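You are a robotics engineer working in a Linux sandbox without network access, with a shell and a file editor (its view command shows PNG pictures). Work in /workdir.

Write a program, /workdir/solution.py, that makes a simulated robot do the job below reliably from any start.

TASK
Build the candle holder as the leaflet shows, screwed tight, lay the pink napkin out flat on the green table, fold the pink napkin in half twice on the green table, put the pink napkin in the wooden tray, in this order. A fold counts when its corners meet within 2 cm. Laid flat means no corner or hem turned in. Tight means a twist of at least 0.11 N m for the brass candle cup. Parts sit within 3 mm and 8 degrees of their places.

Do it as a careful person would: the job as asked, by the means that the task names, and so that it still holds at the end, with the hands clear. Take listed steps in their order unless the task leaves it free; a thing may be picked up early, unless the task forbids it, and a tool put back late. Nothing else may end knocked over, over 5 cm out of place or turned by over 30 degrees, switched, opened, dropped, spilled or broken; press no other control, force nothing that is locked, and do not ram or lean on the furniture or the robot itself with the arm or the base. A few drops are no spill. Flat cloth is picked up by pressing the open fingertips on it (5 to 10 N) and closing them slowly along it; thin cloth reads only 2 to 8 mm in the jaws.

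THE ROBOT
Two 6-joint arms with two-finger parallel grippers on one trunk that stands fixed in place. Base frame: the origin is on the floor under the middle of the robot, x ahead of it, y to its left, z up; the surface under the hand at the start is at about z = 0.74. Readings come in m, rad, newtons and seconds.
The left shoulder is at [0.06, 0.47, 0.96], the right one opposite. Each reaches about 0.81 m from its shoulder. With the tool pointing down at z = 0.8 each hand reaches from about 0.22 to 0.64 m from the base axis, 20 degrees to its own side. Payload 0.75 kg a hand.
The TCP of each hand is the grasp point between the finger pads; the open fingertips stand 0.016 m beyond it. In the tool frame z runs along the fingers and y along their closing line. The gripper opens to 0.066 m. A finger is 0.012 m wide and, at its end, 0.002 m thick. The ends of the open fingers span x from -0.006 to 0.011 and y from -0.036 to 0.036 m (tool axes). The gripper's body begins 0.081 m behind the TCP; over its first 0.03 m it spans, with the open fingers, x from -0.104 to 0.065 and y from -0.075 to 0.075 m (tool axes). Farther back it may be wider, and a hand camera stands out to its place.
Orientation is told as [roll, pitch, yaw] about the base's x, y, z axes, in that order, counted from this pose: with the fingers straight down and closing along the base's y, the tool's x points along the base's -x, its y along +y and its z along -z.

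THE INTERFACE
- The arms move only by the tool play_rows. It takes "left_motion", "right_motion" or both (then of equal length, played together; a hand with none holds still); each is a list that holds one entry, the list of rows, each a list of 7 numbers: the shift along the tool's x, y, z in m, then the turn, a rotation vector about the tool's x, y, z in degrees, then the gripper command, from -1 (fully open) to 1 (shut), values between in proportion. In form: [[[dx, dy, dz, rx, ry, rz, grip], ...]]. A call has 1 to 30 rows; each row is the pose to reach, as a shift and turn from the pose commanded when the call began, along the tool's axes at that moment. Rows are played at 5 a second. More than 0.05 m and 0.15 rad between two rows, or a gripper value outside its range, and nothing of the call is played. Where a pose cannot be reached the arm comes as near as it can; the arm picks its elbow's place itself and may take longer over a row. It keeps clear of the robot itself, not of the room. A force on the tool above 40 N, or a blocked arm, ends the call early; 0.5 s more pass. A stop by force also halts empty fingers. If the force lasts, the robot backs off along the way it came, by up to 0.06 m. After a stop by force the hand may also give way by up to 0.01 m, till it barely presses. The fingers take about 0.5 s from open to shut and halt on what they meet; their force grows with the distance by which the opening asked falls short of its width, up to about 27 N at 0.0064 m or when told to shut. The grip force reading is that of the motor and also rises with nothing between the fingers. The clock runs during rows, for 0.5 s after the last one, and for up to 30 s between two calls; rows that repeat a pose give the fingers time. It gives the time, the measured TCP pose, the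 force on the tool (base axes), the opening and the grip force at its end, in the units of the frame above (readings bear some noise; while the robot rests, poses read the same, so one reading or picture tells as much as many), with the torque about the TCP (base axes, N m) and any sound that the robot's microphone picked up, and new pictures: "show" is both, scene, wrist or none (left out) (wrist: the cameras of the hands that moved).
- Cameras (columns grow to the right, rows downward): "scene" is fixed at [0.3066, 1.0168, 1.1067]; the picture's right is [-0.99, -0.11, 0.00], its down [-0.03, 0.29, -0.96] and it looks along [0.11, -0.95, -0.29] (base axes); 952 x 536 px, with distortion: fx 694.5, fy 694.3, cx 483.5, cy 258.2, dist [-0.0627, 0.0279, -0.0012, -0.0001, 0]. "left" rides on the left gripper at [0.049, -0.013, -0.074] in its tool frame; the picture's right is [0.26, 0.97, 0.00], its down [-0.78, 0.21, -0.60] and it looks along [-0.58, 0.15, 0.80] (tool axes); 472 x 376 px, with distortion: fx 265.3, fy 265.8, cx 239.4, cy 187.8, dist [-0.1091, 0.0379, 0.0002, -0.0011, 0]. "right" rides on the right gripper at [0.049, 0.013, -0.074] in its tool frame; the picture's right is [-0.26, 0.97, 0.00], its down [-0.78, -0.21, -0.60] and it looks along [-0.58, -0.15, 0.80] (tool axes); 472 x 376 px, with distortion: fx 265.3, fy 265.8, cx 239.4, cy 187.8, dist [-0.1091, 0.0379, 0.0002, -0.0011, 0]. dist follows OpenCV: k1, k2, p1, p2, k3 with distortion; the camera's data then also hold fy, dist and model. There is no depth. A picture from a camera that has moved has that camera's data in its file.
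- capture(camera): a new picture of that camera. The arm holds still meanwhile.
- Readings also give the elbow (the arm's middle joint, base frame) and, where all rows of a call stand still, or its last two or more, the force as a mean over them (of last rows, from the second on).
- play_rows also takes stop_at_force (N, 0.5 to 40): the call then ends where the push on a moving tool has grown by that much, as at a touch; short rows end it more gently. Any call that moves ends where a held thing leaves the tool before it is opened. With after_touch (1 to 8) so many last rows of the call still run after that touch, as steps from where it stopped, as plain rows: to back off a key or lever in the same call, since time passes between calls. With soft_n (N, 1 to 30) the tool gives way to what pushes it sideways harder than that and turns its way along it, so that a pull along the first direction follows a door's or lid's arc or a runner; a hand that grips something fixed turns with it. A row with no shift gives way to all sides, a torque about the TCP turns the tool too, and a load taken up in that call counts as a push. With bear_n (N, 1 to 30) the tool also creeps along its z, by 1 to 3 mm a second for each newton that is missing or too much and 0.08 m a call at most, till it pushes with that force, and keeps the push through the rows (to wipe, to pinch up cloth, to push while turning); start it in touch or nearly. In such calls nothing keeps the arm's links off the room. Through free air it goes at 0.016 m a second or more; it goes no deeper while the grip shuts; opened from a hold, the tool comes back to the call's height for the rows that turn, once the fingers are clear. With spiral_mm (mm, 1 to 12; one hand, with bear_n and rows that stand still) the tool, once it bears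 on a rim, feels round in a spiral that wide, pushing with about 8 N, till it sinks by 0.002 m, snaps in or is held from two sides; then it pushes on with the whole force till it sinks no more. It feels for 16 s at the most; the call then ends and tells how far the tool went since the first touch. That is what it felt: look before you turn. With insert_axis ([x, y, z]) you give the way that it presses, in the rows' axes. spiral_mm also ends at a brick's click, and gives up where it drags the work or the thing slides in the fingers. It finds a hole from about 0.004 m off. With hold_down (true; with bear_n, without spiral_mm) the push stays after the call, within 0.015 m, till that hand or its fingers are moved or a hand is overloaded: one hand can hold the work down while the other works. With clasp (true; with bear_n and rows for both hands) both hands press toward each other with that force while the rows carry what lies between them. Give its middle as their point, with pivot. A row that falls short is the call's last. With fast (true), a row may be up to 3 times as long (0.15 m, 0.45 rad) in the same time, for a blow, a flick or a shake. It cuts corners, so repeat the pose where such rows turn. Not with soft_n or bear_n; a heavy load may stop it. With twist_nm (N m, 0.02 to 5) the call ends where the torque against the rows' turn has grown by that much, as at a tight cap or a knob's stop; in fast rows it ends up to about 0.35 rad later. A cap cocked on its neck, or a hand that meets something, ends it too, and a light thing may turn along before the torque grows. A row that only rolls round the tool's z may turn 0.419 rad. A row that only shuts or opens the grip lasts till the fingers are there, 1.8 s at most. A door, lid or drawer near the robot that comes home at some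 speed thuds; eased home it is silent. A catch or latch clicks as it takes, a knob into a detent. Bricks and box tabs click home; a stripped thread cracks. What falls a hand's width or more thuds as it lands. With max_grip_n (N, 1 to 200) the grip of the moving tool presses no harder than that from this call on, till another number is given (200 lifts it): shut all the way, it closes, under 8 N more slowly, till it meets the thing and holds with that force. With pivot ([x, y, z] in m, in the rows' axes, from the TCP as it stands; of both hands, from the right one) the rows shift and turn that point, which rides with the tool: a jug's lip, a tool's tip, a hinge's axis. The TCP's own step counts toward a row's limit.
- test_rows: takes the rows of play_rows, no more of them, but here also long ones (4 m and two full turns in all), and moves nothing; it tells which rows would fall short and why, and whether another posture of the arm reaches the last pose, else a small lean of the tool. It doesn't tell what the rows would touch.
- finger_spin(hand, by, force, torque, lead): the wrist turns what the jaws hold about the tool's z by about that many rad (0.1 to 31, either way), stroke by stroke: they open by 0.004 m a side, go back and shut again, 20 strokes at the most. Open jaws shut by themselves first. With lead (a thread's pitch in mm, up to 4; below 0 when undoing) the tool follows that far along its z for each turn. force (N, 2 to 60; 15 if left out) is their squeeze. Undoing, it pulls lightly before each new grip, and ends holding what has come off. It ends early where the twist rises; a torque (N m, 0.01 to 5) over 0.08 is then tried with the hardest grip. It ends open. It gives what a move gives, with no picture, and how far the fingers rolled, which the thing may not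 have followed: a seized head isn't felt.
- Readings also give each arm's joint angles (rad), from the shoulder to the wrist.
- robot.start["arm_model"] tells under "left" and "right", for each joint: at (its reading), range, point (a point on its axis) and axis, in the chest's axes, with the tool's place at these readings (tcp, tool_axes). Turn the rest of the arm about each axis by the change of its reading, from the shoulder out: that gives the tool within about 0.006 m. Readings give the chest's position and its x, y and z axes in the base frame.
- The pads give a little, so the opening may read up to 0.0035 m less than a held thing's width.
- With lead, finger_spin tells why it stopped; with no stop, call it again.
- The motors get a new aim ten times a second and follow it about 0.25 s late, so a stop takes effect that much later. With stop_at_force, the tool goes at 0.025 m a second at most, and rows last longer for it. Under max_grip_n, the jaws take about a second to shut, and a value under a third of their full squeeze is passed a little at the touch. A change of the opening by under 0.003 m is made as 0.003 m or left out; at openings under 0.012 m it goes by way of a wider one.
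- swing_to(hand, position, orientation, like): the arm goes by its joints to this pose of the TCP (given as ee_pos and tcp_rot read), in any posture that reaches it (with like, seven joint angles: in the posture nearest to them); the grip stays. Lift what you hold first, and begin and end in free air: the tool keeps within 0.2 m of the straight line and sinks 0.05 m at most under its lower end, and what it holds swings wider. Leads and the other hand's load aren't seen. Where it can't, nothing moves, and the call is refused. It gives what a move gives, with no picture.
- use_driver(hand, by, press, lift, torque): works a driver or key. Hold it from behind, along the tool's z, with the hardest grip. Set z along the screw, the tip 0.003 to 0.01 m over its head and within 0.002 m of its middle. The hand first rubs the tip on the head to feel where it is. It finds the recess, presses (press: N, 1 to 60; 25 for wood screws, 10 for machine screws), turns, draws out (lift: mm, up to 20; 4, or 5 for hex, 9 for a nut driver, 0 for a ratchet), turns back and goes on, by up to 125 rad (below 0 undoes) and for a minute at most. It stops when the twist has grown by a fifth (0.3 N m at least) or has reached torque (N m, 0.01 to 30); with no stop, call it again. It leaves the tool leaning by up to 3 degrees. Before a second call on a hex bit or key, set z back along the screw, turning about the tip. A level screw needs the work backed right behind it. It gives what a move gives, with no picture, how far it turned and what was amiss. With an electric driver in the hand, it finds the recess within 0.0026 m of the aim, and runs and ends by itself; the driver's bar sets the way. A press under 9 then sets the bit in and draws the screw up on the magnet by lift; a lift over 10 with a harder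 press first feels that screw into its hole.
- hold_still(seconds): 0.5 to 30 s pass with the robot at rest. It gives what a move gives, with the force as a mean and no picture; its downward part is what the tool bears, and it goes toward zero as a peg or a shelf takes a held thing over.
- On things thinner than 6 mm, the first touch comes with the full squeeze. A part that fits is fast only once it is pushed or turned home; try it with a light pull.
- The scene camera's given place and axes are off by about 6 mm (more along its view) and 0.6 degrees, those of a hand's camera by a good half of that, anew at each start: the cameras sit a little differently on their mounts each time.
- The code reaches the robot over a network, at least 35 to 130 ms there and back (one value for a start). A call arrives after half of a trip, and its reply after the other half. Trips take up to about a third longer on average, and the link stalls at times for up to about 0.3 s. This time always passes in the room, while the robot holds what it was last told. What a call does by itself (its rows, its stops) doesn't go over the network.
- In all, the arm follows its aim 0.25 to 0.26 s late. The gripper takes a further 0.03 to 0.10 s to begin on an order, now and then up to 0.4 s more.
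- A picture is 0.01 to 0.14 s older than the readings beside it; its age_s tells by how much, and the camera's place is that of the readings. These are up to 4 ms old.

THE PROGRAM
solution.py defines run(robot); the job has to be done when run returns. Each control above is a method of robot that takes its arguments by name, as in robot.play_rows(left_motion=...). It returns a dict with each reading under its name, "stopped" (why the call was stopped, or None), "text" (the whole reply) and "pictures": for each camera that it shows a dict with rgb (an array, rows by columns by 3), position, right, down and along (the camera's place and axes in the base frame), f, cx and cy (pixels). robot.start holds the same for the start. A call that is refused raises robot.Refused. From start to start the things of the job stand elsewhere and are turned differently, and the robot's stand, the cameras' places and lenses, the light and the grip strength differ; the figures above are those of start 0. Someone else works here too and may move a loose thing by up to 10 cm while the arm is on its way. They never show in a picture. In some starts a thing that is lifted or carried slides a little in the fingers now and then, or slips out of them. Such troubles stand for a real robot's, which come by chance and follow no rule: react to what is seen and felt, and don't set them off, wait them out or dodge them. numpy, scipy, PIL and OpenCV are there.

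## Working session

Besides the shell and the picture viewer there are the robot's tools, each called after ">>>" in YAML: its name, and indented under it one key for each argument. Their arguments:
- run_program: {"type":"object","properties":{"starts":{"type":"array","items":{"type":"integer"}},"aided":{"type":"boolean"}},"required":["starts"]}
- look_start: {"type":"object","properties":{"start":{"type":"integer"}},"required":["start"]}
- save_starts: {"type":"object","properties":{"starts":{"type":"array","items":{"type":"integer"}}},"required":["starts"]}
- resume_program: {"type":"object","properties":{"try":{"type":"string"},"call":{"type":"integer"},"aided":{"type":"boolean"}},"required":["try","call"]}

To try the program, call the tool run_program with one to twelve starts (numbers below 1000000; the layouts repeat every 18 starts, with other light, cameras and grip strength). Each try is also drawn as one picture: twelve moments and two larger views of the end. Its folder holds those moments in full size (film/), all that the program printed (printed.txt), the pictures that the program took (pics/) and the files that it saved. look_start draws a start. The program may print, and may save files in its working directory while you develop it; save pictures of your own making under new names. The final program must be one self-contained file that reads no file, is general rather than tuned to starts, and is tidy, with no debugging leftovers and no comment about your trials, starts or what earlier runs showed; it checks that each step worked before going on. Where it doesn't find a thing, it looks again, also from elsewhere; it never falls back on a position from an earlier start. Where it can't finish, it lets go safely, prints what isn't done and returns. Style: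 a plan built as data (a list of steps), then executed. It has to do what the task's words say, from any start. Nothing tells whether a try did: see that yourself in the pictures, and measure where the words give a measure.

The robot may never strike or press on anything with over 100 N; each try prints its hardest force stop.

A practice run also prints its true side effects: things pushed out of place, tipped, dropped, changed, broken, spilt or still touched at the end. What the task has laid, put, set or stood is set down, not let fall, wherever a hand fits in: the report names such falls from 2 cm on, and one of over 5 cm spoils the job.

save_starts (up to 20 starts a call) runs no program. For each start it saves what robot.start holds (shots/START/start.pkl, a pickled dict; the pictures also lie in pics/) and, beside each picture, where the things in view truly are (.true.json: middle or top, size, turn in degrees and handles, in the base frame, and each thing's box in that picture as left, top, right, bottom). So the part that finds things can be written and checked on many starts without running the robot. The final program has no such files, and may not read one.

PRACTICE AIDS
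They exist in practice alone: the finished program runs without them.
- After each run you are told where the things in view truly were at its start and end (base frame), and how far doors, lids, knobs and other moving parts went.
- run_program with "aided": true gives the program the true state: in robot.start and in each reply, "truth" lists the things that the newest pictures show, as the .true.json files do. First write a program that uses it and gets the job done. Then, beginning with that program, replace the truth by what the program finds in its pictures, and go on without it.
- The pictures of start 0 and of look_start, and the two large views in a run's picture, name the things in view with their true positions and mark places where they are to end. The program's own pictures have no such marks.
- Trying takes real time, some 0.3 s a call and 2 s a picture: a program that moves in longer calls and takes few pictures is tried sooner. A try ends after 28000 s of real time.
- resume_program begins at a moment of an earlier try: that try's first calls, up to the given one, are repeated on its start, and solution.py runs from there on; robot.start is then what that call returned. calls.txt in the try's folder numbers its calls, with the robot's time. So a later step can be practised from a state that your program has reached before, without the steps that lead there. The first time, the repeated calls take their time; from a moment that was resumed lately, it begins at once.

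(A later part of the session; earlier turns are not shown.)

```bash
cd /workdir; cat src/20_robot.py src/25_planning.py src/80_plan.py
```

```text
# --------------------------------------------------------------------------------------------
# Arms and cameras
# --------------------------------------------------------------------------------------------

class Arm:
    """One arm: its kinematics, the errors of its readings, and its last state."""

    JOINTS = [0, 1, 3, 4, 5, 6]
    UPPER_ARM = 0.306
    FOREARM = 0.3
    HAND = 0.2          # from the wrist to the TCP
    REACH = 0.588       # from the shoulder to the wrist, a little short of a stretched elbow
    LOWEST = 0.06       # the elbow stays this far over the shoulder, short of that joint's stop
    SAG = np.array([0, 0.04, 0.023, 0.035, 0.05, 0])                    # rad a joint gives per metre of the hand's lever
    GIVE = np.array([0.007, 0.0038, 0.0029, 0.012, 0.012, 0])           # rad a joint gives per N m
    STICK = np.array([0.0042, 0.0098, 0.0078, 0.001, 0.001, 0.003])     # rad a joint trails its command, for friction

    def __init__(self, name, start):
        model = start["arm_model"][name]
        self.name = name
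        self.side = 1 if name == "left" else -1
        self.base = np.array(start["chest position"])
        self.axes = np.array([unit(model["axis"][j]) for j in self.JOINTS])
        self.points = np.array(model["point"])[self.JOINTS]
        self.zero = np.array(model["at"])[self.JOINTS]
        self.limits = np.array(model["range"])[self.JOINTS]
        self.tcp = np.array(model["tcp"])
        left, _, right = np.linalg.svd(np.array(model["tool_axes"]).T)
        self.tool = left @ right
        self.shoulder = self.base + self.points[1]
        self.offsets = np.zeros(6)      # true joint angles less their readings
        self.mount = np.zeros(6)        # the camera's shift on its mount and its turn about the fingertips
        self.table = np.zeros(3)        # the table's colour in the camera
        self.lead = np.zeros(6)         # how far each joint's command is ahead of it
        self.load = np.zeros(6)         # and how much farther, to press the tool down
        self.aim = np.zeros(6)          # the joint angles that the last row was meant to reach
        self.read(start)
        self.grip = grip_for(self.width)
        self.resync()

    def chain(self, q):
        """Joint axes, points on them, and the tool's position and orientation at these angles."""
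        rot, pos, axes, points = np.eye(3), self.base, [], []
        for axis, point, angle in zip(self.axes, self.points, q - self.zero):
            axes.append(rot @ axis)
            points.append(rot @ point + pos)
            rot = rot @ turn(axis * angle)
            pos = points[-1] - rot @ point
        return np.array(axes), np.array(points), rot @ self.tcp + pos, rot @ self.tool

    def solve(self, pos, rot, q):
        """Joint angles near q that put the tool at this pose, or as near to it as they get."""
        for _ in range(40):
            axes, points, now_pos, now_rot = self.chain(q)
            miss = np.r_[pos - now_pos, turn_of(rot @ now_rot.T)]
            if np.abs(miss).max() < 2e-6:
                break
            jacobian = np.c_[np.cross(axes, now_pos - points), axes].T
            step = np.linalg.solve(jacobian.T @ jacobian + 1e-5 * np.eye(6), jacobian.T @ miss)
            q = q + step * min(1.0, 0.3 / max(np.abs(step).max(), 1e-9))
            q[2] = max(q[2], self.limits[2, 0] + 0.1)
        return q

    def read(self, reply):
        roll, pitch, yaw = reply[self.name + "_tcp_rot"]
        rot = turn([0, 0, yaw]) @ turn([0, pitch, 0]) @ turn([roll, 0, 0]) @ DOWN
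        self.reading = (np.array(reply[self.name + "_ee_pos"]), rot)
        self.q = self.solve(*self.reading, np.array(reply[self.name + "_joint angles"])[self.JOINTS])
        self.width = reply[self.name + "_width"]
        self.force = np.array(reply.get(self.name + "_mean force", reply[self.name + "_force"]))
        self.torque = np.array(reply[self.name + "_torque"])

    def sag(self, q):
        axes, points, tcp, tool = self.chain(q)
        return self.SAG * np.cross(axes, tcp - 0.09 * tool[:, 2] - points)[:, 2]

    def resync(self):
        """Reckon the commanded orientation, along whose axes rows are told, from the reading."""
        self.commanded = self.chain(self.q + self.sag(self.q))[3]

    def slacken(self):
        """Take it that the command lies where the arm has come to rest."""
        self.lead, self.load = np.zeros(6), np.zeros(6)

    @property
    def pose(self):
        """Where the tool truly is."""
        return self.chain(self.q + self.offsets)[2:]

    @property
    def pos(self):
        return self.pose[0]

    @property
    def rot(self):
        return self.pose[1]

    @property
    def tip(self):
        pos, rot = self.pose
        return pos + TIP * rot[:, 2]

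    def forearm(self, wrist):
        """The elbow's axis and the forearm's direction, with the wrist at this place or these places."""
        line = wrist - self.shoulder
        far = np.linalg.norm(line, axis=-1, keepdims=True)
        hinge = unit(np.cross(UP, line))
        bend = np.arccos(np.clip((self.FOREARM ** 2 + far ** 2 - self.UPPER_ARM ** 2) / (2 * self.FOREARM * far), -1, 1))
        return hinge, (np.cos(bend) * line + np.sin(bend) * np.cross(hinge, line)) / far

    def wrist(self, pos, rot):
        """The wrist's place, the forearm's roll and the wrist's pitch and roll, for a pose or for poses."""
        closing, pointing = rot[..., 1], rot[..., 2]
        place = pos - self.HAND * pointing
        hinge, forearm = self.forearm(place)
        axis = np.cross(forearm, pointing)
        angles = [np.arctan2(dot(np.cross(hinge, axis), forearm), dot(hinge, axis)),
                  np.arctan2(np.linalg.norm(axis, axis=-1), dot(forearm, pointing)),
                  np.arctan2(dot(np.cross(axis, closing), pointing), dot(axis, closing))]
        return np.concatenate([place, np.stack(angles, -1)], -1)

    def pose_of(self, wrist):
        """The pose that belongs to a wrist's place and angles."""
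        hinge, forearm = self.forearm(wrist[:3])
        axis = turn(forearm * wrist[3]) @ hinge
        pointing = turn(axis * wrist[4]) @ forearm
        closing = turn(pointing * wrist[5]) @ axis
        return wrist[:3] + self.HAND * pointing, np.stack([np.cross(closing, pointing), closing, pointing], 1)

    def glide(self, a, b, share):
        """The pose a share of the way from a to b, with the wrist on a straight line and its joints turning evenly."""
        return self.pose_of((1 - share) * self.wrist(*a) + share * self.wrist(*b))

    def reaches(self, pos, rot):
        """Whether a pose is in reach and clear of the stand, with the wrist not straight and no joint near a stop."""
        wrist = self.wrist(pos, rot)
        far = np.linalg.norm(wrist[..., :3] - self.shoulder, axis=-1)
        elbow = wrist[..., :3] - self.FOREARM * self.forearm(wrist[..., :3])[1] - self.shoulder
        clear = ((pos[..., 0] > 0.225) | (pos[..., 2] > 0.9)) & (hand_box((pos, rot)).gap(STAND) > 0)
        return (clear & (far > 0.22) & (far < self.REACH) & (elbow[..., 2] > self.LOWEST) & (np.abs(wrist[..., 3]) < 1.45)
                & (wrist[..., 4] > 0.3) & (wrist[..., 4] < 2.0) & (np.abs(wrist[..., 5]) < 2.9))

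    def follows(self, *path):
        """Whether every pose along these straight legs is in reach, with no wrist roll past its stop."""
        poses = [between(a, b, share) for a, b in zip(path, path[1:]) for share in np.linspace(0, 1, 7)]
        return (all(self.reaches(*pose) for pose in poses)
                and np.abs(np.diff([self.wrist(*pose)[5] for pose in poses])).max() < 2)

    def bearing(self, xy):
        return heading(np.asarray(xy)[:2] - self.shoulder[:2])

    def leaning(self, tip, yaw, most=0.8):
        """The most upright pose that puts the fingertips at tip with this yaw, or None."""
        for lean in np.arange(0, most + 0.001, 0.025):
            rot = attitude(yaw, lean)
            if self.reaches(tip - TIP * rot[:, 2], rot):
                return tip - TIP * rot[:, 2], rot
        return None

    def reaching(self, tip, rot, most=1.25):
        """The pose with the fingertips at tip that is tilted least from rot, outward, to be in reach; or None."""
        hinge = np.r_[-across(toward(self.bearing(tip))), 0]
        for tilt in np.arange(0, most + 0.001, 0.025):
            tilted = turn(hinge * tilt) @ rot
            if self.reaches(tip - TIP * tilted[:, 2], tilted):
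                return tip - TIP * tilted[:, 2], tilted
        return None

    def rows(self, poses, grips, presses):
        """The rows that lead through these true poses with these downward forces.

        Each joint is led by what its friction holds back and by what it gives under the force. Rows count
        from the last command, which the readings give away only while the tool presses on nothing.
        """
        q, lead, rows = self.aim if self.load.any() else self.q, self.lead, []
        start = self.chain(q + self.sag(q) + lead + self.load)[2:]
        if not self.load.any() and norm(turn_of(self.commanded @ start[1].T)) > 0.06:
            self.resync()
        turned_at = q + self.load
        for pose, grip, press in zip(poses, grips, presses):
            q = self.solve(*pose, q + self.offsets) - self.offsets
            axes, points, tcp, tool = self.chain(q)
            self.load = -press * self.GIVE * np.cross(axes, tcp + TIP * tool[:, 2] - points)[:, 2]
            moves = np.abs(q + self.load - turned_at) > 0.0012
            lead = np.where(moves, self.STICK * np.sign(q + self.load - turned_at), lead)
            turned_at = np.where(moves, q + self.load, turned_at)
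            pos, rot = self.chain(q + self.sag(q) + lead + self.load)[2:]
            shift = self.commanded.T @ (pos - start[0])
            swing = self.commanded.T @ turn_of(rot @ start[1].T)
            rows.append([*shift, *np.degrees(swing), grip])
        self.aim, self.lead = q, lead
        return rows


def halved(rows):
    """The arms' rows, with more put in wherever a step would be too long."""
    table = np.array(list(rows.values()))
    while True:
        steps = np.diff(table[..., :6], axis=1, prepend=0)
        long = ((np.linalg.norm(steps[..., :3], axis=2) > 0.049) | (np.linalg.norm(steps[..., 3:], axis=2) > 8.4)).any(0)
        if not long.any():
            return dict(zip(rows, table))
        middles = table - np.pad(steps, ((0, 0), (0, 0), (0, 1))) / 2
        table = np.insert(table, np.flatnonzero(long), middles[:, long], axis=1)


def grip_for(width):
    """The gripper command for this gap."""
    return float(np.clip(1 - 2 * width / OPENING, -1, 1))


class View:
    """A picture with its camera. The place of a hand's camera follows that arm's calibration."""

    def __init__(self, picture, arm=None):
        self.rgb = np.ascontiguousarray(picture["rgb"])
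        self.size = np.array(self.rgb.shape[1::-1])
        self.matrix = np.array([[picture["f"], 0, picture["cx"]],
                                [0, picture.get("fy", picture["f"]), picture["cy"]], [0, 0, 1.0]])
        self.dist = np.array(picture.get("dist", np.zeros(5)), float)
        left, _, right = np.linalg.svd(np.stack([picture[k] for k in ("right", "down", "along")], 1))
        self.told = (np.array(picture["position"], float), left @ right)
        self.arm = arm
        if arm:
            self.joints = arm.chain(arm.q)
            self.width = arm.width
        self.place()

    def free(self):
        """The pixels that the fingers leave free."""
        return ~finger_mask(self, 4)

    def tint(self):
        """The log colours, less those of the table."""
        return log_colour(self.rgb) - self.arm.table

    def placed(self, offsets, mount):
        """The camera's pose, given these errors of the joints and of its mount."""
        axes, points, tcp, tool = self.joints
        tip, twist = tcp + TIP * tool[:, 2], turn(tool @ mount[3:])
        pos, rot = tip + twist @ (self.told[0] - tip) + tool @ mount[:3], twist @ self.told[1]
        for j in range(5, -1, -1):
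            swing = turn(axes[j] * offsets[j])
            pos, rot = points[j] + swing @ (pos - points[j]), swing @ rot
        return pos, rot

    def place(self):
        arm = self.arm
        self.pos, self.rot = self.placed(arm.offsets, arm.mount) if arm else self.told

    def project(self, points):
        """Pixels of base-frame points; far outside the picture for what the camera cannot see."""
        local = (np.asarray(points, float) - self.pos) @ self.rot
        flat = local[..., :2] / np.maximum(local[..., 2:], 1e-6)
        x, y = flat[..., 0], flat[..., 1]
        r2 = np.minimum(x * x + y * y, 4.0)
        k1, k2, p1, p2, k3 = self.dist
        gain = 1 + r2 * (k1 + r2 * (k2 + r2 * k3))
        u = x * gain + 2 * p1 * x * y + p2 * (r2 + 2 * x * x)
        v = y * gain + p1 * (r2 + 2 * y * y) + 2 * p2 * x * y
        pixels = np.stack([u, v], -1) * np.diag(self.matrix)[:2] + self.matrix[:2, 2]
        return np.where(r2[..., None] < 4.0, pixels, -1e4)

    def local_rays(self, pixels):
        pixels = np.asarray(pixels, float)
        flat = cv2.undistortPoints(pixels.reshape(-1, 1, 2), self.matrix, self.dist)[:, 0]
        rays = np.c_[flat, np.ones(len(flat))]
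        return (rays / np.linalg.norm(rays, axis=1, keepdims=True)).reshape(*pixels.shape[:-1], 3)

    def rays(self, pixels):
        return self.local_rays(pixels) @ self.rot.T

    def ground(self, pixels, height=0.0):
        """Where the rays of these pixels meet the level at this height over the table."""
        rays = self.rays(pixels)
        return self.pos + rays * ((TABLE_Z + height - self.pos[2]) / np.minimum(rays[..., 2:], -1e-3))

    def sample(self, image, points):
        """Values of an image of this view at the pixels of a 2-D array of points."""
        pixels = self.project(points).astype(np.float32)
        return cv2.remap(image, pixels[..., 0], pixels[..., 1], cv2.INTER_LINEAR)


class Body:
    """The robot's two arms, moved in true base-frame poses."""

    def __init__(self, robot):
        self.robot = robot
        self.left, self.right = self.arms = [Arm(name, robot.start) for name in ("left", "right")]
        self.reply = robot.start

    def take(self, reply):
        self.reply = reply
        for arm in self.arms:
            arm.read(reply)
        return reply

    def view(self, arm=None):
        """A new picture from an arm's camera, or from the scene camera."""
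        name = arm.name if arm else "scene"
        return View(self.robot.capture(camera=name)["pictures"][name], arm)

    def play(self, rows, **options):
        """Play rows, given for each arm; tells why the call was stopped, or None."""
        motions = {arm.name + "_motion": [np.array(own, float).tolist()] for arm, own in rows.items()}
        try:
            stopped = self.take(self.robot.play_rows(**motions, **options))["stopped"]
        except self.robot.Refused as refusal:
            for arm in rows:
                arm.slacken()
            raise Again(f"the robot refuses a move: {refusal}")
        for arm, own in rows.items():
            swing = np.radians(own[-1][3:6])
            arm.grip = own[-1][6]
            arm.commanded = arm.commanded @ turn(swing)
            if stopped:
                arm.slacken()
                if norm(swing) > 0.02:
                    arm.resync()
        return stopped

    def follow(self, poses, grip=None, press=0.0, **options):
        """Move arms together through their poses, one a row. Grip and press are numbers, or lists by row."""
        total = len(next(iter(poses.values())))
        size = math.ceil(total / math.ceil(total / 20))
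        for first in range(0, total, size):
            part = slice(first, first + size)
            rows = {arm: arm.rows(own[part], np.resize(arm.grip if grip is None else grip, total)[part],
                                  np.resize(press, total)[part]) for arm, own in poses.items()}
            stopped = self.play(halved(rows), **options)
            if stopped:
                return stopped
            for arm, own in poses.items():
                if not arm.load.any():
                    arm.lead = np.clip(arm.aim + arm.lead - arm.q, -arm.STICK, arm.STICK)
                goal = own[part][-1]
                if norm(goal[0] - arm.pos) > 0.03 or norm(turn_of(goal[1] @ arm.rot.T)) > 0.2:
                    arm.slacken()
                    stopped = "the arm falls short"
                    say("W SHORT", arm.name, goal[0], arm.pos)
            if stopped:
                return stopped
        return None

    def move(self, paths, speed=0.2, rest=0, **options):
        """Move arms together along straight legs through their lists of poses, equal in number."""
        poses = {arm: [] for arm in paths}
        last = {arm: arm.pose for arm in paths}
        for leg in zip(*paths.values()):
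            goal = dict(zip(paths, leg))
            count = max(max(norm(goal[arm][0] - last[arm][0]) * 5 / speed,
                            norm(turn_of(goal[arm][1] @ last[arm][1].T)) / 0.11) for arm in paths)
            count = max(1, math.ceil(count))
            for arm in paths:
                poses[arm] += [between(last[arm], goal[arm], (k + 1) / count) for k in range(count)]
            last = goal
        return self.follow({arm: own + own[-1:] * rest for arm, own in poses.items()}, **options)

    def travel(self, goals, speed=0.25, **options):
        """Move arms through free air to their poses, however far their wrists have to turn."""
        starts = {arm: arm.pose for arm in goals}
        shares = np.linspace(0, 1, 9)
        paths = {arm: [arm.glide(starts[arm], goals[arm], share) for share in shares] for arm in goals}
        step = max(max(norm(b[0] - a[0]) * 5 / speed, norm(turn_of(b[1] @ a[1].T)) / 0.135)
                   for path in paths.values() for a, b in zip(path, path[1:]))
        count = max(1, math.ceil(8 * step))
        return self.follow({arm: [arm.glide(starts[arm], goals[arm], (k + 1) / count) for k in range(count)]
                            for arm in goals}, **options)

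    def go(self, arm, *path, **options):
        return self.move({arm: path}, **options)

    def still(self, arms, grips, **options):
        """Rows that only work the fingers."""
        return self.play({arm: [[0, 0, 0, 0, 0, 0, grip] for grip in grips] for arm in arms}, **options)

    def roll(self, arm, angle, step=0.4, grip=None, **options):
        """Turn only the last joint, by this much a row."""
        count = math.ceil(abs(angle) / step)
        arm.aim = arm.aim - np.r_[np.zeros(5), angle]
        grip = arm.grip if grip is None else grip
        return self.play({arm: [[0, 0, 0, 0, 0, math.degrees(angle) * (k + 1) / count, grip] for k in range(count)]}, **options)

    def settle(self, goals, within=0.001, tries=4):
        """Bring arms to their poses against the friction of their joints."""
        for _ in range(tries):
            off = {arm: [pose] for arm, pose in goals.items()
                   if norm(pose[0] - arm.pos) > within or norm(turn_of(pose[1] @ arm.rot.T)) > 12 * within}
            if not off:
                return True
            self.move(off, speed=0.1)
        return False


# --------------------------------------------------------------------------------------------
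# Planning how the hands hold cloth
# --------------------------------------------------------------------------------------------

LEANS = np.arange(-1.2, 1.21, 0.1)
LEANED = np.array([attitude(0, lean) for lean in LEANS])


class Station:
    """A place for the fingertips, with their closing line level along a heading or tilted toward it.

    The hand is free to lean about that line, and to tilt by up to slack more or less.
    """

    def __init__(self, tip, closing, tilt=0.0, slack=0.0):
        self.tip, self.closing, self.tilt, self.slack = np.array(tip, float), closing, tilt, slack

    def choices(self, arm, flip, obstacles):
        """For each lean, the cost, position and orientation of an arm's best pose, with its hand this way round."""
        tilts = np.arange(-self.slack, self.slack + 0.01, 0.15)
        tilts -= tilts[np.abs(tilts).argmin()]
        hinge = np.r_[-across(toward(self.closing)), 0]
        leaned = turn(UP * (self.closing + flip * math.pi / 2)) @ LEANED
        rot = np.array([turn(hinge * (self.tilt + tilt)) for tilt in tilts])[:, None] @ leaned
        pos = tipped(self.tip, rot)[0]
        good = arm.reaches(pos, rot)
        for box in obstacles:
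            good[good] = hand_box((pos[good], rot[good])).gap(box) > 0.005
        cost = np.where(good, np.add.outer(1.5 * tilts ** 2, LEANS ** 2) + 0.03 * arm.wrist(pos, rot)[..., 5] ** 2, np.inf)
        best = cost.argmin(0), np.arange(len(LEANS))
        return cost[best], pos[best], rot[best]


def joint_cost(choices):
    """The cost of the arms' choices taken together, by their leans; infinite where the hands would meet."""
    cost = functools.reduce(np.add.outer, [own[0] for own in choices]).copy()
    if len(choices) == 2:
        picks = np.nonzero(np.isfinite(cost))
        first, second = (hand_box((pos[pick], rot[pick])) for (_, pos, rot), pick in zip(choices, picks))
        cost[picks] += np.where(first.gap(second) > 0.02, 0, np.inf)
    return cost


def plan_hands(stations, obstacles, stiffness):
    """Poses for a list of {arm: Station}: their cost and a list of {arm: pose}, or infinity and None.

    The stiffness weighs how a hand's lean changes from one station to the next.
    """
    arms, best = list(stations[0]), (math.inf, None)
    choices = functools.cache(lambda k, arm, flip: stations[k][arm].choices(arm, flip, obstacles))
    change = stiffness * np.subtract.outer(LEANS, LEANS) ** 2
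    for flips in itertools.product((1, -1), repeat=len(arms)):
        totals, reached = [], 0.0
        while len(totals) < len(stations) and np.isfinite(reached).any():
            reached = reached + joint_cost([choices(len(totals), *key) for key in zip(arms, flips)])
            totals.append(reached)
            for _ in arms:
                reached = (reached[..., None] + change).min(-2).T
        if not totals[-1].min() / len(stations) < best[0]:
            continue
        poses, ahead = [], 0.0
        for k in reversed(range(len(stations))):
            picks = np.unravel_index((totals[k] + ahead).argmin(), totals[k].shape)
            ahead = functools.reduce(np.add.outer, [change[pick] for pick in picks])
            poses.insert(0, {arm: tuple(own[pick] for own in choices(k, arm, flip)[1:]) for arm, flip, pick in zip(arms, flips, picks)})
        if np.abs(np.diff([[arm.wrist(*own[arm])[5] for arm in arms] for own in poses], axis=0)).max(initial=0) < 2:
            best = totals[-1].min() / len(stations), poses
    return best


def in_line(arms, middle, line, span, height, closing, tilt=0.0, slack=0.0):
    """Stations for both hands, a span apart on a line that runs from the right hand to the left."""
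    return {arm: Station(at(middle + line * arm.side * span / 2, height), closing, tilt, slack) for arm in arms}


def legs(poses):
    """A list of {arm: pose} as {arm: list of poses}."""
    return {arm: [own[arm] for own in poses] for arm in poses[0]}


# --------------------------------------------------------------------------------------------
# The plan
# --------------------------------------------------------------------------------------------

@dataclasses.dataclass(eq=False)
class Step:
    """One step of the job. Its action checks its own result and raises if that is amiss."""

    name: str
    action: object
    recover: object         # what is done before another try
    undone: str = None      # the step to go back to when the work so far no longer holds
    tries: int = 8


def make_plan(builder, folder):
    build, relook, flat = builder.recover, folder.look, "lay the napkin out flat"
    return [Step("pull the napkin off the parts", folder.uncover, relook),
            Step("set the foot where there is room", builder.set_foot, build),
            Step("find the stud", builder.look_at_holder, build),
            Step("put the leaf collar on the stud", functools.partial(builder.thread, COLLAR), build),
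            Step("put the berry ring on the stud", functools.partial(builder.thread, RING), build),
            Step("put the drip dish on the stud", functools.partial(builder.thread, DISH), build),
            Step("screw the candle cup tight", builder.screw_cup, build),
            Step("move the holder out of the way", builder.clear_holder, build),
            Step("stand the candle in its cup", builder.stand_candle, build),
            Step("find room for the napkin", folder.choose_site, relook),
            Step(flat, folder.lay_flat, None, tries=20),
            Step("fold the napkin in half", folder.fold_once, relook, flat),
            Step("fold the napkin in half again", folder.fold_again, relook, flat),
            Step("find the tray", folder.find_tray, None),
            Step("put the napkin in the tray", folder.put_in_tray, relook, flat)]


def execute(plan):
    """Do the steps in their order, trying again after a mishap. Returns the steps that are not done."""
    names, mishaps, index, mend = [step.name for step in plan], dict.fromkeys(plan, 0), 0, None
    while index < len(plan):
        step = plan[index]
        say("W STEP", step.name)
        try:
            if mend:
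                mend()
            step.action()
            index, mend = index + 1, None
        except Failed as trouble:
            say("W AGAIN", trouble)
            print(f"{step.name}: {trouble}")
            mishaps[step] += 1
            if not isinstance(trouble, Again) or mishaps[step] == step.tries:
                break
            if isinstance(trouble, Undone):
                index, mend = names.index(step.undone), None
            else:
                mend = step.recover
    return names[index:]
```

```bash
cd /workdir; cat dev/z8.py dev/z2.py dev/z1.py dev/devtools.py dev/mk.sh; cat v/lay.txt
```

```text
KEYS=[4,22,40,58,11,29,1,10,15,33,51,69]
VARIANTS=dict(zip(KEYS,[1,2,1,0,2,1,1,0,2,0,1,2]))
def run(robot):
    robot,body,room,b,f=dev_setup(robot)
    f.swept=[FAR,FAR]
    dev_execute(robot,room,b,f,make_plan(b,f)[9:15],1600)
def dev_clear(body,room,b):
    arm=body.left; ty=room.tray[0][1]+0.335 if room.tray else 0
    def true_places():
        body.view()
        for p in PARTS: room.places[p]=true_of(body,p)[:2]
    true_places()
    for _ in range(6):
        near=[p for p in PARTS if room.places[p][1]-p.radius<0.285]
        if not near: break
        p=max(near,key=lambda p:room.places[p][1]); x,y=room.places[p]
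        rot=attitude(-math.pi/2); g=grip_for(min(1.3*p.radius,0.06))
        a=arm.reaching(at((x,y-p.radius-0.02),0.004),rot); z=arm.reaching(at((x,0.30+0.3*p.radius),0.004),rot)
        body.travel({arm:raised(a,0.11)},grip=g); body.go(arm,a); body.go(arm,z,speed=0.1); body.go(arm,raised(z,0.11))
        true_places()
    say('W cleared',{p.name:room.places[p].round(2).tolist() for p in PARTS})
    body.travel({arm:park_pose(arm)})
def dev_setup(robot,clear=True):
    robot=Recorder(robot); body=Body(robot); key=dev_key(robot); f0=f'/workdir/dev/cal/room{key}.pkl'
    if os.path.exists(f0):
        load_cal(body,key); room,b,f=dev_restore(body,f'../dev/cal/room{key}.pkl')
        if robot.start['t']<0.5: body.travel({arm:park_pose(arm) for arm in body.arms})
    else:
        views,spots,share,unsure=calibrate(body)
        pickle.dump([(a.offsets,a.mount,0,a.table) for a in body.arms],open(f'/workdir/dev/cal/{key}.pkl','wb'))
        room=Room(views,spots); b=Builder(body,room); f=Folder(body,room,views); del views
        body.travel({arm:park_pose(arm) for arm in body.arms})
        if not room.tray: f.find_tray()
        dev_save(robot,room,b,f); open(f0,'wb').write(open(f'state{robot.n:03d}.pkl','rb').read())
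    if clear and robot.start['t']<0.5: dev_clear(body,room,b)
    return robot,body,room,b,f
VARIANTS={0:0,2:1,3:2,4:3,6:4,8:5,10:0,11:2,12:1,13:4,15:3,17:5}
def run(robot):
    robot=Recorder(robot); body=Body(robot)
    views,spots,share,unsure=calibrate(body)
    if os.path.exists('.link'): pickle.dump([(a.offsets,a.mount,0,a.table) for a in body.arms],open(f'/workdir/dev/cal/{dev_key(robot)}.pkl','wb'))
    room=Room(views,spots); b=Builder(body,room); f=Folder(body,room,views); del views
    plan=make_plan(b,f)
    if dev_key(robot)=='11' or os.environ.get('CLOTH'): plan=plan[:1]+plan[9:]
    dev_execute(robot,room,b,f,plan,4800)
    body.travel({arm: park_pose(arm) for arm in body.arms})
# ---- development only ----
import pickle, time, os, sys
np.set_printoptions(precision=4, suppress=True, linewidth=170)
_LOG=open('dev.txt','w') if os.path.exists('.link') else sys.stdout
def say(*a):
    print(*a,file=_LOG,flush=True)
class Recorder:
    def __init__(s,robot):
        s._r=robot; s.start=robot.start; s.Refused=robot.Refused; s.n=0; s.truth={}; s._t(robot.start)
        s.f=open('log.pkl','wb'); pickle.dump(('start',{},robot.start),s.f); s.t0=time.time(); s.time=robot.start.get('t',0)
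    def _t(s,r):
        for t in r.get('truth') or []:
            if 'centre' in t: s.truth[t['name']]=t
    def __getattr__(s,name):
        def call(**kw):
            r=getattr(s._r,name)(**kw); s.n+=1; s._t(r); s.time=r.get('t',s.time)
            r2=dict(r)
            if r.get('pictures'):
                r2['pictures']={c:{**p,'rgb':cv2.imencode('.png',p['rgb'])[1]} for c,p in r['pictures'].items()}
            pickle.dump((name,kw,r2),s.f); s.f.flush()
            if name!='capture':
                hs=[h for h in('left','right') if h+'_motion' in kw or kw.get('hand')==h]
                say(f"  [{s.n}] t={s.time:.1f} rt={time.time()-s.t0:.0f} {name}",{k:v for k,v in kw.items() if 'motion' not in k} or '',*[f"{h[0]}:{len(kw.get(h+'_motion',[[]])[0])} {r[h+'_ee_pos']} F{r[h+'_force']} Tz{r[h+'_torque'][2]} w{r[h+'_width']}" for h in hs if h+'_ee_pos' in r],(r.get('stopped') or '')[:150],*[l for l in r['text'].split('\n') if ':' not in l[:32] and not l.startswith(('stopped','left joints','right joints'))],*[l for l in r['text'].split('\n') if l.startswith('sound')])
            else: say(f"  [{s.n}] capture {kw['camera']}")
            return r
        return call
def read_log(path):
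    out=[]
    with open(path+'/log.pkl','rb') as f:
        while True:
            try: x=pickle.load(f)
            except Exception: break
            if isinstance(x,list): return x
            for p in (x[2].get('pictures') or {}).values():
                if p['rgb'].ndim<3: p['rgb']=cv2.imdecode(p['rgb'],1)
            out.append(x)
    return out
class Replay:
    def __init__(s,start): s.start=start
def logged_views(path):
    L=read_log(path); body=Body(Replay(L[0][2])); V=[]
    for n,(name,kw,r) in enumerate(L):
        if 'left_ee_pos' in r: body.take(r)
        for c,p in (r.get('pictures') or {}).items():
            v=View(p,{'left':body.left,'right':body.right}.get(c)); v.n=n; v.cam=c; v.raw=p; v.truth={t['name']:t for t in r.get('truth') or [] if 'centre' in t}; V.append(v)
    return L,body,V
def dev_key(robot):
    return os.path.basename(os.getcwd()).split('_start')[1].split('_')[0]
def dev_cal(robot, body):
    """calibrate, or load the calibration when resumed"""
    f=f'/workdir/dev/cal/{dev_key(robot)}.pkl'
    if robot.start['t']>0.5 or (os.path.exists(f) and globals().get('SKIP_CAL')):
        for a,c in zip(body.arms,pickle.load(open(f,'rb'))): a.offsets,a.mount,_,a.table=c
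        return
    views,spots,share,unsure=calibrate(body); say('cal',len(spots),share,np.degrees(unsure))
    for a in body.arms: say(np.degrees(a.offsets),a.mount)
    pickle.dump([(a.offsets,a.mount,0,a.table) for a in body.arms],open(f,'wb'))
def load_cal(body,key,V=()):
    for a,c in zip(body.arms,pickle.load(open(f'/workdir/dev/cal/{key}.pkl','rb'))): a.offsets,a.mount,_,a.table=c
    for v in V: v.place()
def map_image(top):
    t=top.tint; g=t[...,2]-(t[...,0]+t[...,1])/3
    im=np.clip(np.exp(np.dstack([g+t[...,1]-0.1,g,g+t[...,0]-0.1]))*150,0,255).astype(np.uint8)*top.known[...,None].astype(np.uint8)
    return np.ascontiguousarray(im[::-1,::-1])
def map_px(top,xy):
    p=(np.asarray(xy)[...,:2]-top.origin)/top.step; n=len(top.xy)
    return np.round(np.stack([n-1-p[...,1],n-1-p[...,0]],-1)).astype(np.int32)
def draw_napkin(nap,truth=None,marks=()):
    top=nap.map; im=map_image(top); P=lambda xy:tuple(int(x) for x in map_px(top,xy))
    cv2.polylines(im,[map_px(top,nap.rim)],True,(255,120,0),1)
    for c in nap.corners:
        for d in (c.first,c.second): cv2.line(im,P(c.xy),P(c.xy+0.02*d),(0,0,0),1)
        cv2.putText(im,f'{c.score:.2f}',P(c.xy-0.02*unit(c.first+c.second)+[0,0.012]),0,0.4,(0,0,160),1)
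    if truth:
        for k,c in enumerate(truth['own_corners']): cv2.circle(im,P(c),2,(0,255,255),-1); cv2.putText(im,str(k),P(c),0,0.4,(0,255,255),1)
    for m in marks: cv2.circle(im,P(m),3,(0,200,0),-1)
    return im
TRUE_NAMES={'birch foot':'birch foot','leaf collar':'teal leaf collar','berry ring':'red berry ring','drip dish':'brass drip dish','candle cup':'brass candle cup','candle':'short red candle'}
def true_of(body,part):
    t=body.robot.truth.get(TRUE_NAMES[part.name])
    return np.array(t['centre'])-[0,0,TABLE_Z+part.height/2] if t else np.zeros(3)
def dev_survey(run):
    """views and spots of an earlier try's look round"""
    L,b,V=logged_views('/workdir/runs/'+run); load_cal(b,run.split('start')[1],V)
    vs=[v for v in V if v.arm and 0<v.n<28]
    return vs,adjust(vs,find_tracks(vs),b.arms)[0]
def dev_steps(b,steps):
    try:
        for f in steps:
            for k in range(6):
                try:
                    if k: b.recover()
                    f(); break
                except Again as e: say('W AGAIN',e)
            else: raise Failed('tries')
    except Failed as e: say('W FAILED',e); print('failed',e)
def dev_corners(body):
    if not body.robot.truth: return ''
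    body.view(); return [[round(x*1000) for x in (c[0],c[1],c[2]-TABLE_Z)] for c in body.robot.truth['pink napkin']['own_corners']]
def dev_look(f):
    n=f.napkin; r=f.body.robot; t=r.truth.get('pink napkin')
    cv2.imwrite(f'nap{r.n:03d}.png',draw_napkin(n,t,n.quad))
    say('LOOK',r.n,'rt',round(time.time()-r.t0),'area',round(n.area/SIDE**2,3),(n.sides*1000).round(),(n.diagonals*1000).round(),(n.sizes*1000).round(),(n.missing*1000).round(),n.whole,*([t['lies_open'],t['top_z'],[[round(x*1000) for x in (c[0],c[1],c[2]-TABLE_Z)] for c in t['own_corners']]] if t else []))
    if time.time()-r.t0>r.__dict__.get('limit',1e9): raise Late()
def dev_variant(body): return VARIANTS.get(int(dev_key(body.robot)),0)
VARIANTS={}
def dev_save(robot,room,b,f):
    d=dict(places={p.name:v for p,v in room.places.items()},built=[p.name for p in room.built],leaflet=room.leaflet and (room.leaflet.middle,room.leaflet.axes,room.leaflet.half),tray=room.tray,edge=room.edge,space=room.space,level=b.level,site=f.site,hem=f.swept,centre=f.napkin.centre)
    pickle.dump(d,open(f'state{robot.n:03d}.pkl','wb'))
def dev_restore(body,path):
    d=pickle.load(open('/workdir/runs/'+path,'rb')); P={p.name:p for p in PARTS}
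    room=Room.__new__(Room); room.places={P[n]:v for n,v in d['places'].items()}; room.built=[P[n] for n in d['built']]; room.leaflet=d['leaflet'] and Box(*d['leaflet'])
    room.tray,room.edge,room.space=d['tray'],d['edge'],d['space']; room.map=Map.__new__(Map); room.map.step=0.004; room.map.xy=np.array([-0.1,-0.55])+0.004*np.stack(np.mgrid[:300,:300],-1)
    b=Builder(body,room); b.level=d['level']; f=Folder.__new__(Folder); f.body,f.room,f.site,f.swept=body,room,d['site'],d['hem'] if isinstance(d['hem'],list) else [FAR]; f.napkin=Napkin.__new__(Napkin); f.napkin.centre=d['centre']
    return room,b,f
def dev_execute(robot,room,b,f,plan,limit=1e9):
    def wrap_(step,act=None):
        act=step.action
        def go():
            dev_save(robot,room,b,f); act()
        step.action=go
    for s in plan: wrap_(s)
    robot.limit=limit
    try: left=execute(plan)
    except Late: left=['late']
    say('W LEFT',left); print('left:',left[:1],'rt',round(time.time()-robot.t0))
class Late(Exception): pass
def dev_lays(f,poses,site,least):
    if least<0.002 or not f.body.robot.truth: return
    d=np.r_[toward(site[1]),0]; sh=lambda P,w,h=0:{a:(p[0]+w*d+h*UP,p[1]) for a,p in P.items()}
    say('W B push back'); f.carry([sh(poses[-1],0.015)],0.05)
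    say('W C no drag'); f.carry([poses[-2],sh(poses[-4],-0.02)],0.12,rest=3); f.carry([sh(poses[-3],-0.03),sh(poses[-2],-0.003),poses[-1]],0.1)
    say('W D again'); f.carry([poses[-2],poses[-4]],0.12,rest=3); f.carry(poses[-3:],0.1)
#!/bin/bash
cd /workdir; cat src/*.py dev/devtools.py $(for f in "$@"; do echo dev/$f; done) > solution.py; python3 -m py_compile solution.py && date
0 front 0.225 ty -0.050 tray [0.403, -0.402] -85.0 nap [0.392, -0.111] foot(0.34,0.11) collar(0.31,0.32) ring(0.57,0.22) dish(0.55,0.34) candle(0.52,0.13) cup(0.46,0.31)
1 front 0.275 ty 0.000 tray [0.477, -0.329] -88.0 nap [0.471, -0.018] foot(0.54,0.14) collar(0.35,0.39) ring(0.49,0.28) dish(0.63,0.40) candle(0.41,0.24) cup(0.47,0.42)
2 front 0.225 ty 0.050 tray [0.39, -0.316] -90.0 nap [0.437, 0.021] foot(0.49,0.38) collar(0.33,0.38) ring(0.50,0.16) dish(0.33,0.21) candle(0.58,0.41) cup(0.55,0.52)
3 front 0.275 ty -0.050 tray [0.429, -0.394] -101.0 nap [0.46, -0.018] foot(0.59,0.34) collar(0.45,0.23) ring(0.57,0.09) dish(0.45,0.10) candle(0.45,0.39) cup(0.46,0.33)
4 front 0.225 ty 0.050 tray [0.514, -0.271] -104.0 nap [0.377, 0.057] foot(0.45,0.24) collar(0.33,0.47) ring(0.46,0.46) dish(0.31,0.24) candle(0.47,0.38) cup(0.54,0.20)
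5 front 0.275 ty 0.050 tray [0.567, -0.311] -89.0 nap [0.407, 0.047] foot(0.62,0.28) collar(0.50,0.44) ring(0.62,0.47) dish(0.52,0.17) candle(0.35,0.16) cup(0.32,0.27)
6 front 0.175 ty -0.050 tray [0.431, -0.39] -91.0 nap [0.427, -0.026] foot(0.39,0.25) collar(0.25,0.28) ring(0.47,0.06) dish(0.33,0.10) candle(0.48,0.17) cup(0.44,0.39)
7 front 0.275 ty 0.050 tray [0.449, -0.289] -95.0 nap [0.501, 0.007] foot(0.46,0.23) collar(0.39,0.47) ring(0.58,0.17) dish(0.33,0.19) candle(0.63,0.49) cup(0.42,0.37)
8 front 0.225 ty -0.100 tray [0.446, -0.436] -89.0 nap [0.396, -0.125] foot(0.46,0.06) collar(0.31,0.30) ring(0.56,0.30) dish(0.45,0.27) candle(0.33,0.07) cup(0.35,0.18)
9 front 0.275 ty -0.050 tray [0.56, -0.402] -88.0 nap [0.5, -0.087] foot(0.48,0.28) collar(0.33,0.34) ring(0.48,0.39) dish(0.39,0.07) candle(0.56,0.08) cup(0.60,0.23)
10 front 0.325 ty -0.050 tray [0.567, -0.385] -102.0 nap [0.468, -0.088] foot(0.57,0.32) collar(0.43,0.38) ring(0.44,0.10) dish(0.53,0.15) candle(0.57,0.40) cup(0.70,0.29)
11 front 0.225 ty 0.000 tray [0.422, -0.355] -86.0 nap [0.395, 0.024] foot(0.44,0.36) collar(0.30,0.37) ring(0.38,0.21) dish(0.56,0.25) candle(0.30,0.46) cup(0.57,0.15)
12 front 0.225 ty 0.100 tray [0.467, -0.23] -76.0 nap [0.43, 0.069] foot(0.39,0.40) collar(0.59,0.42) ring(0.55,0.16) dish(0.47,0.51) candle(0.30,0.40) cup(0.48,0.44)
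13 front 0.225 ty 0.100 tray [0.528, -0.218] -97.0 nap [0.385, 0.081] foot(0.53,0.53) collar(0.36,0.51) ring(0.47,0.33) dish(0.37,0.30) candle(0.57,0.21) cup(0.60,0.32)
14 front 0.275 ty 0.050 tray [0.51, -0.269] -86.0 nap [0.505, 0.067] foot(0.43,0.34) collar(0.40,0.50) ring(0.58,0.36) dish(0.40,0.23) candle(0.45,0.15) cup(0.33,0.16)
15 front 0.275 ty 0.050 tray [0.515, -0.295] -88.0 nap [0.522, 0.051] foot(0.54,0.26) collar(0.51,0.47) ring(0.63,0.43) dish(0.43,0.21) candle(0.42,0.31) cup(0.66,0.23)
16 front 0.275 ty -0.050 tray [0.411, -0.364] -94.0 nap [0.468, -0.038] foot(0.48,0.17) collar(0.33,0.22) ring(0.61,0.28) dish(0.66,0.12) candle(0.44,0.37) cup(0.42,0.28)
17 front 0.175 ty 0.000 tray [0.395, -0.352] -88.0 nap [0.349, 0.013] foot(0.33,0.29) collar(0.49,0.33) ring(0.29,0.41) dish(0.23,0.15) candle(0.41,0.17) cup(0.47,0.11)
```

```bash
cd /workdir; cat dev/f1.py; python3 dev/f1.py 044 045 046 047 048 049 050 2>&1 | cut -c1-200 | head -150
```

```text
"""fold results: pinch widths, measured features, true gaps"""
import sys,glob,re,ast,numpy as np
for b in sys.argv[1].split(','):
  for d in sorted(glob.glob(f'/workdir/runs/{b}_start*')):
    step=''; out=[]
    for l in open(d+'/dev.txt'):
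        if l.startswith('W STEP'): step='2' if 'again' in l else '1' if 'in half' in l else 'T' if 'in the tray' in l else ''
        if not step: continue
        if l.startswith('W pinch'):
            g=re.findall(r'\[[^\]]*\]',l); out.append(f'\n     {step} p'+' '.join('/'.join(f'{1000*x:.1f}' for x in ast.literal_eval(s)) for s in g[2:]))
        if l.startswith('W AGAIN'): out.append('!'+l[8:].strip()[-22:])
        if l.startswith('W NOT'): out.append('NOT')
        if l.startswith('LOOK') and '[[' in l:
            t=np.array(ast.literal_eval(l[l.index('[['):]))[:,:2]; D=np.linalg.norm(t[:,None]-t,axis=2)
            gap=D.max() if step!='1' else min(max(D[0,1],D[2,3]),max(D[0,3],D[1,2]))
            g=re.findall(r'\[[^\]]*\]',l); out.append(f"L{l.split()[1]} A{l.split()[5]} {g[2].replace('.','')} m{g[3].replace('.','')} gap {gap:.0f}")
    if out: print(d.split('/')[-1],*out)
044_start0 
     1 p1.9/1.9 L142 A0.507 [168 333] m[ 6  7  3 10] gap 5 
     2 p3.4/2.7 L164 A0.267 [170 173] m[26  3  7  1] gap 25 
     T p2.7 L191 A0.268 [171 175] m[11  1  7 15] gap 22
044_start10 
     1 p2.0/2.0 L174 A0.51 [167 326] m[4 3 5 2] gap 2 
     2 p3.8/2.3 L197 A0.271 [191 173] m[31  0  4  7] gap 82 NOT 
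     T p2.3 L224 A0.277 [190 191] m[27  5  7  1] gap 74
044_start11 
     1 p1.9/1.5 L132 A0.506 [167 330] m[ 6 12  8 13] gap 12 !ed between the fingers L147 A0.463 [168 301] m[4 6 5 1] gap 287 !not lie folded in half
044_start22 
     1 p2.0/1.7 L73 A0.498 [167 330] m[32  7  0  9] gap 33 
     2 p1.7/2.5 L95 A0.295 [191 192] m[22 13 13  9] gap 76 NOT 
     T p2.8 L122 A0.294 [200 183] m[27 10  2  9] gap 104
044_start29 
     1 p1.8/1.8 L73 A0.497 [162 328] m[ 1  4  4 11] gap 7 
     2 p2.7/2.4 L95 A0.258 [170 176] m[ 3 14 15  0] gap 21 
     T p4.2 L122 A0.245 [167 164] m[13  0  9  6] gap 25
044_start3 
     1 p1.9/1.5 L109 A0.511 [168 328] m[ 4  7 11  6] gap 29 
     2 p3.1/2.2 L131 A0.269 [175 166] m[12 14  4  8] gap 33 
     T p2.2 L157 A0.268 [173 185] m[13 34  2  1] gap 32
044_start33 
     1 p1.7/2.0 L153 A0.524 [168 338] m[7 4 8 8] gap 16 
     2 p4.1/1.7 L175 A0.276 [184 171] m[20  5  8  3] gap 60 NOT 
     T p2.4 L201 A0.274 [184 175] m[32  4  3  7] gap 55
044_start4 
     1 p2.0/2.0 L73 A0.506 [163 337] m[ 3  1 20  9] gap 28 
     2 p1.8/2.0 L95 A0.359 [180 284] m[ 2 18 33  0] gap 205 NOT 
     T p2.0 L120 A0.339 [184 273] m[6 4 3 6] gap 282
044_start8 
     1 p1.8/1.8 L139 A0.501 [169 328] m[7 6 3 7] gap 4 !ed between the fingers L154 A0.46 [168 298] m[3 6 3 1] gap 283 !not lie folded in half
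```

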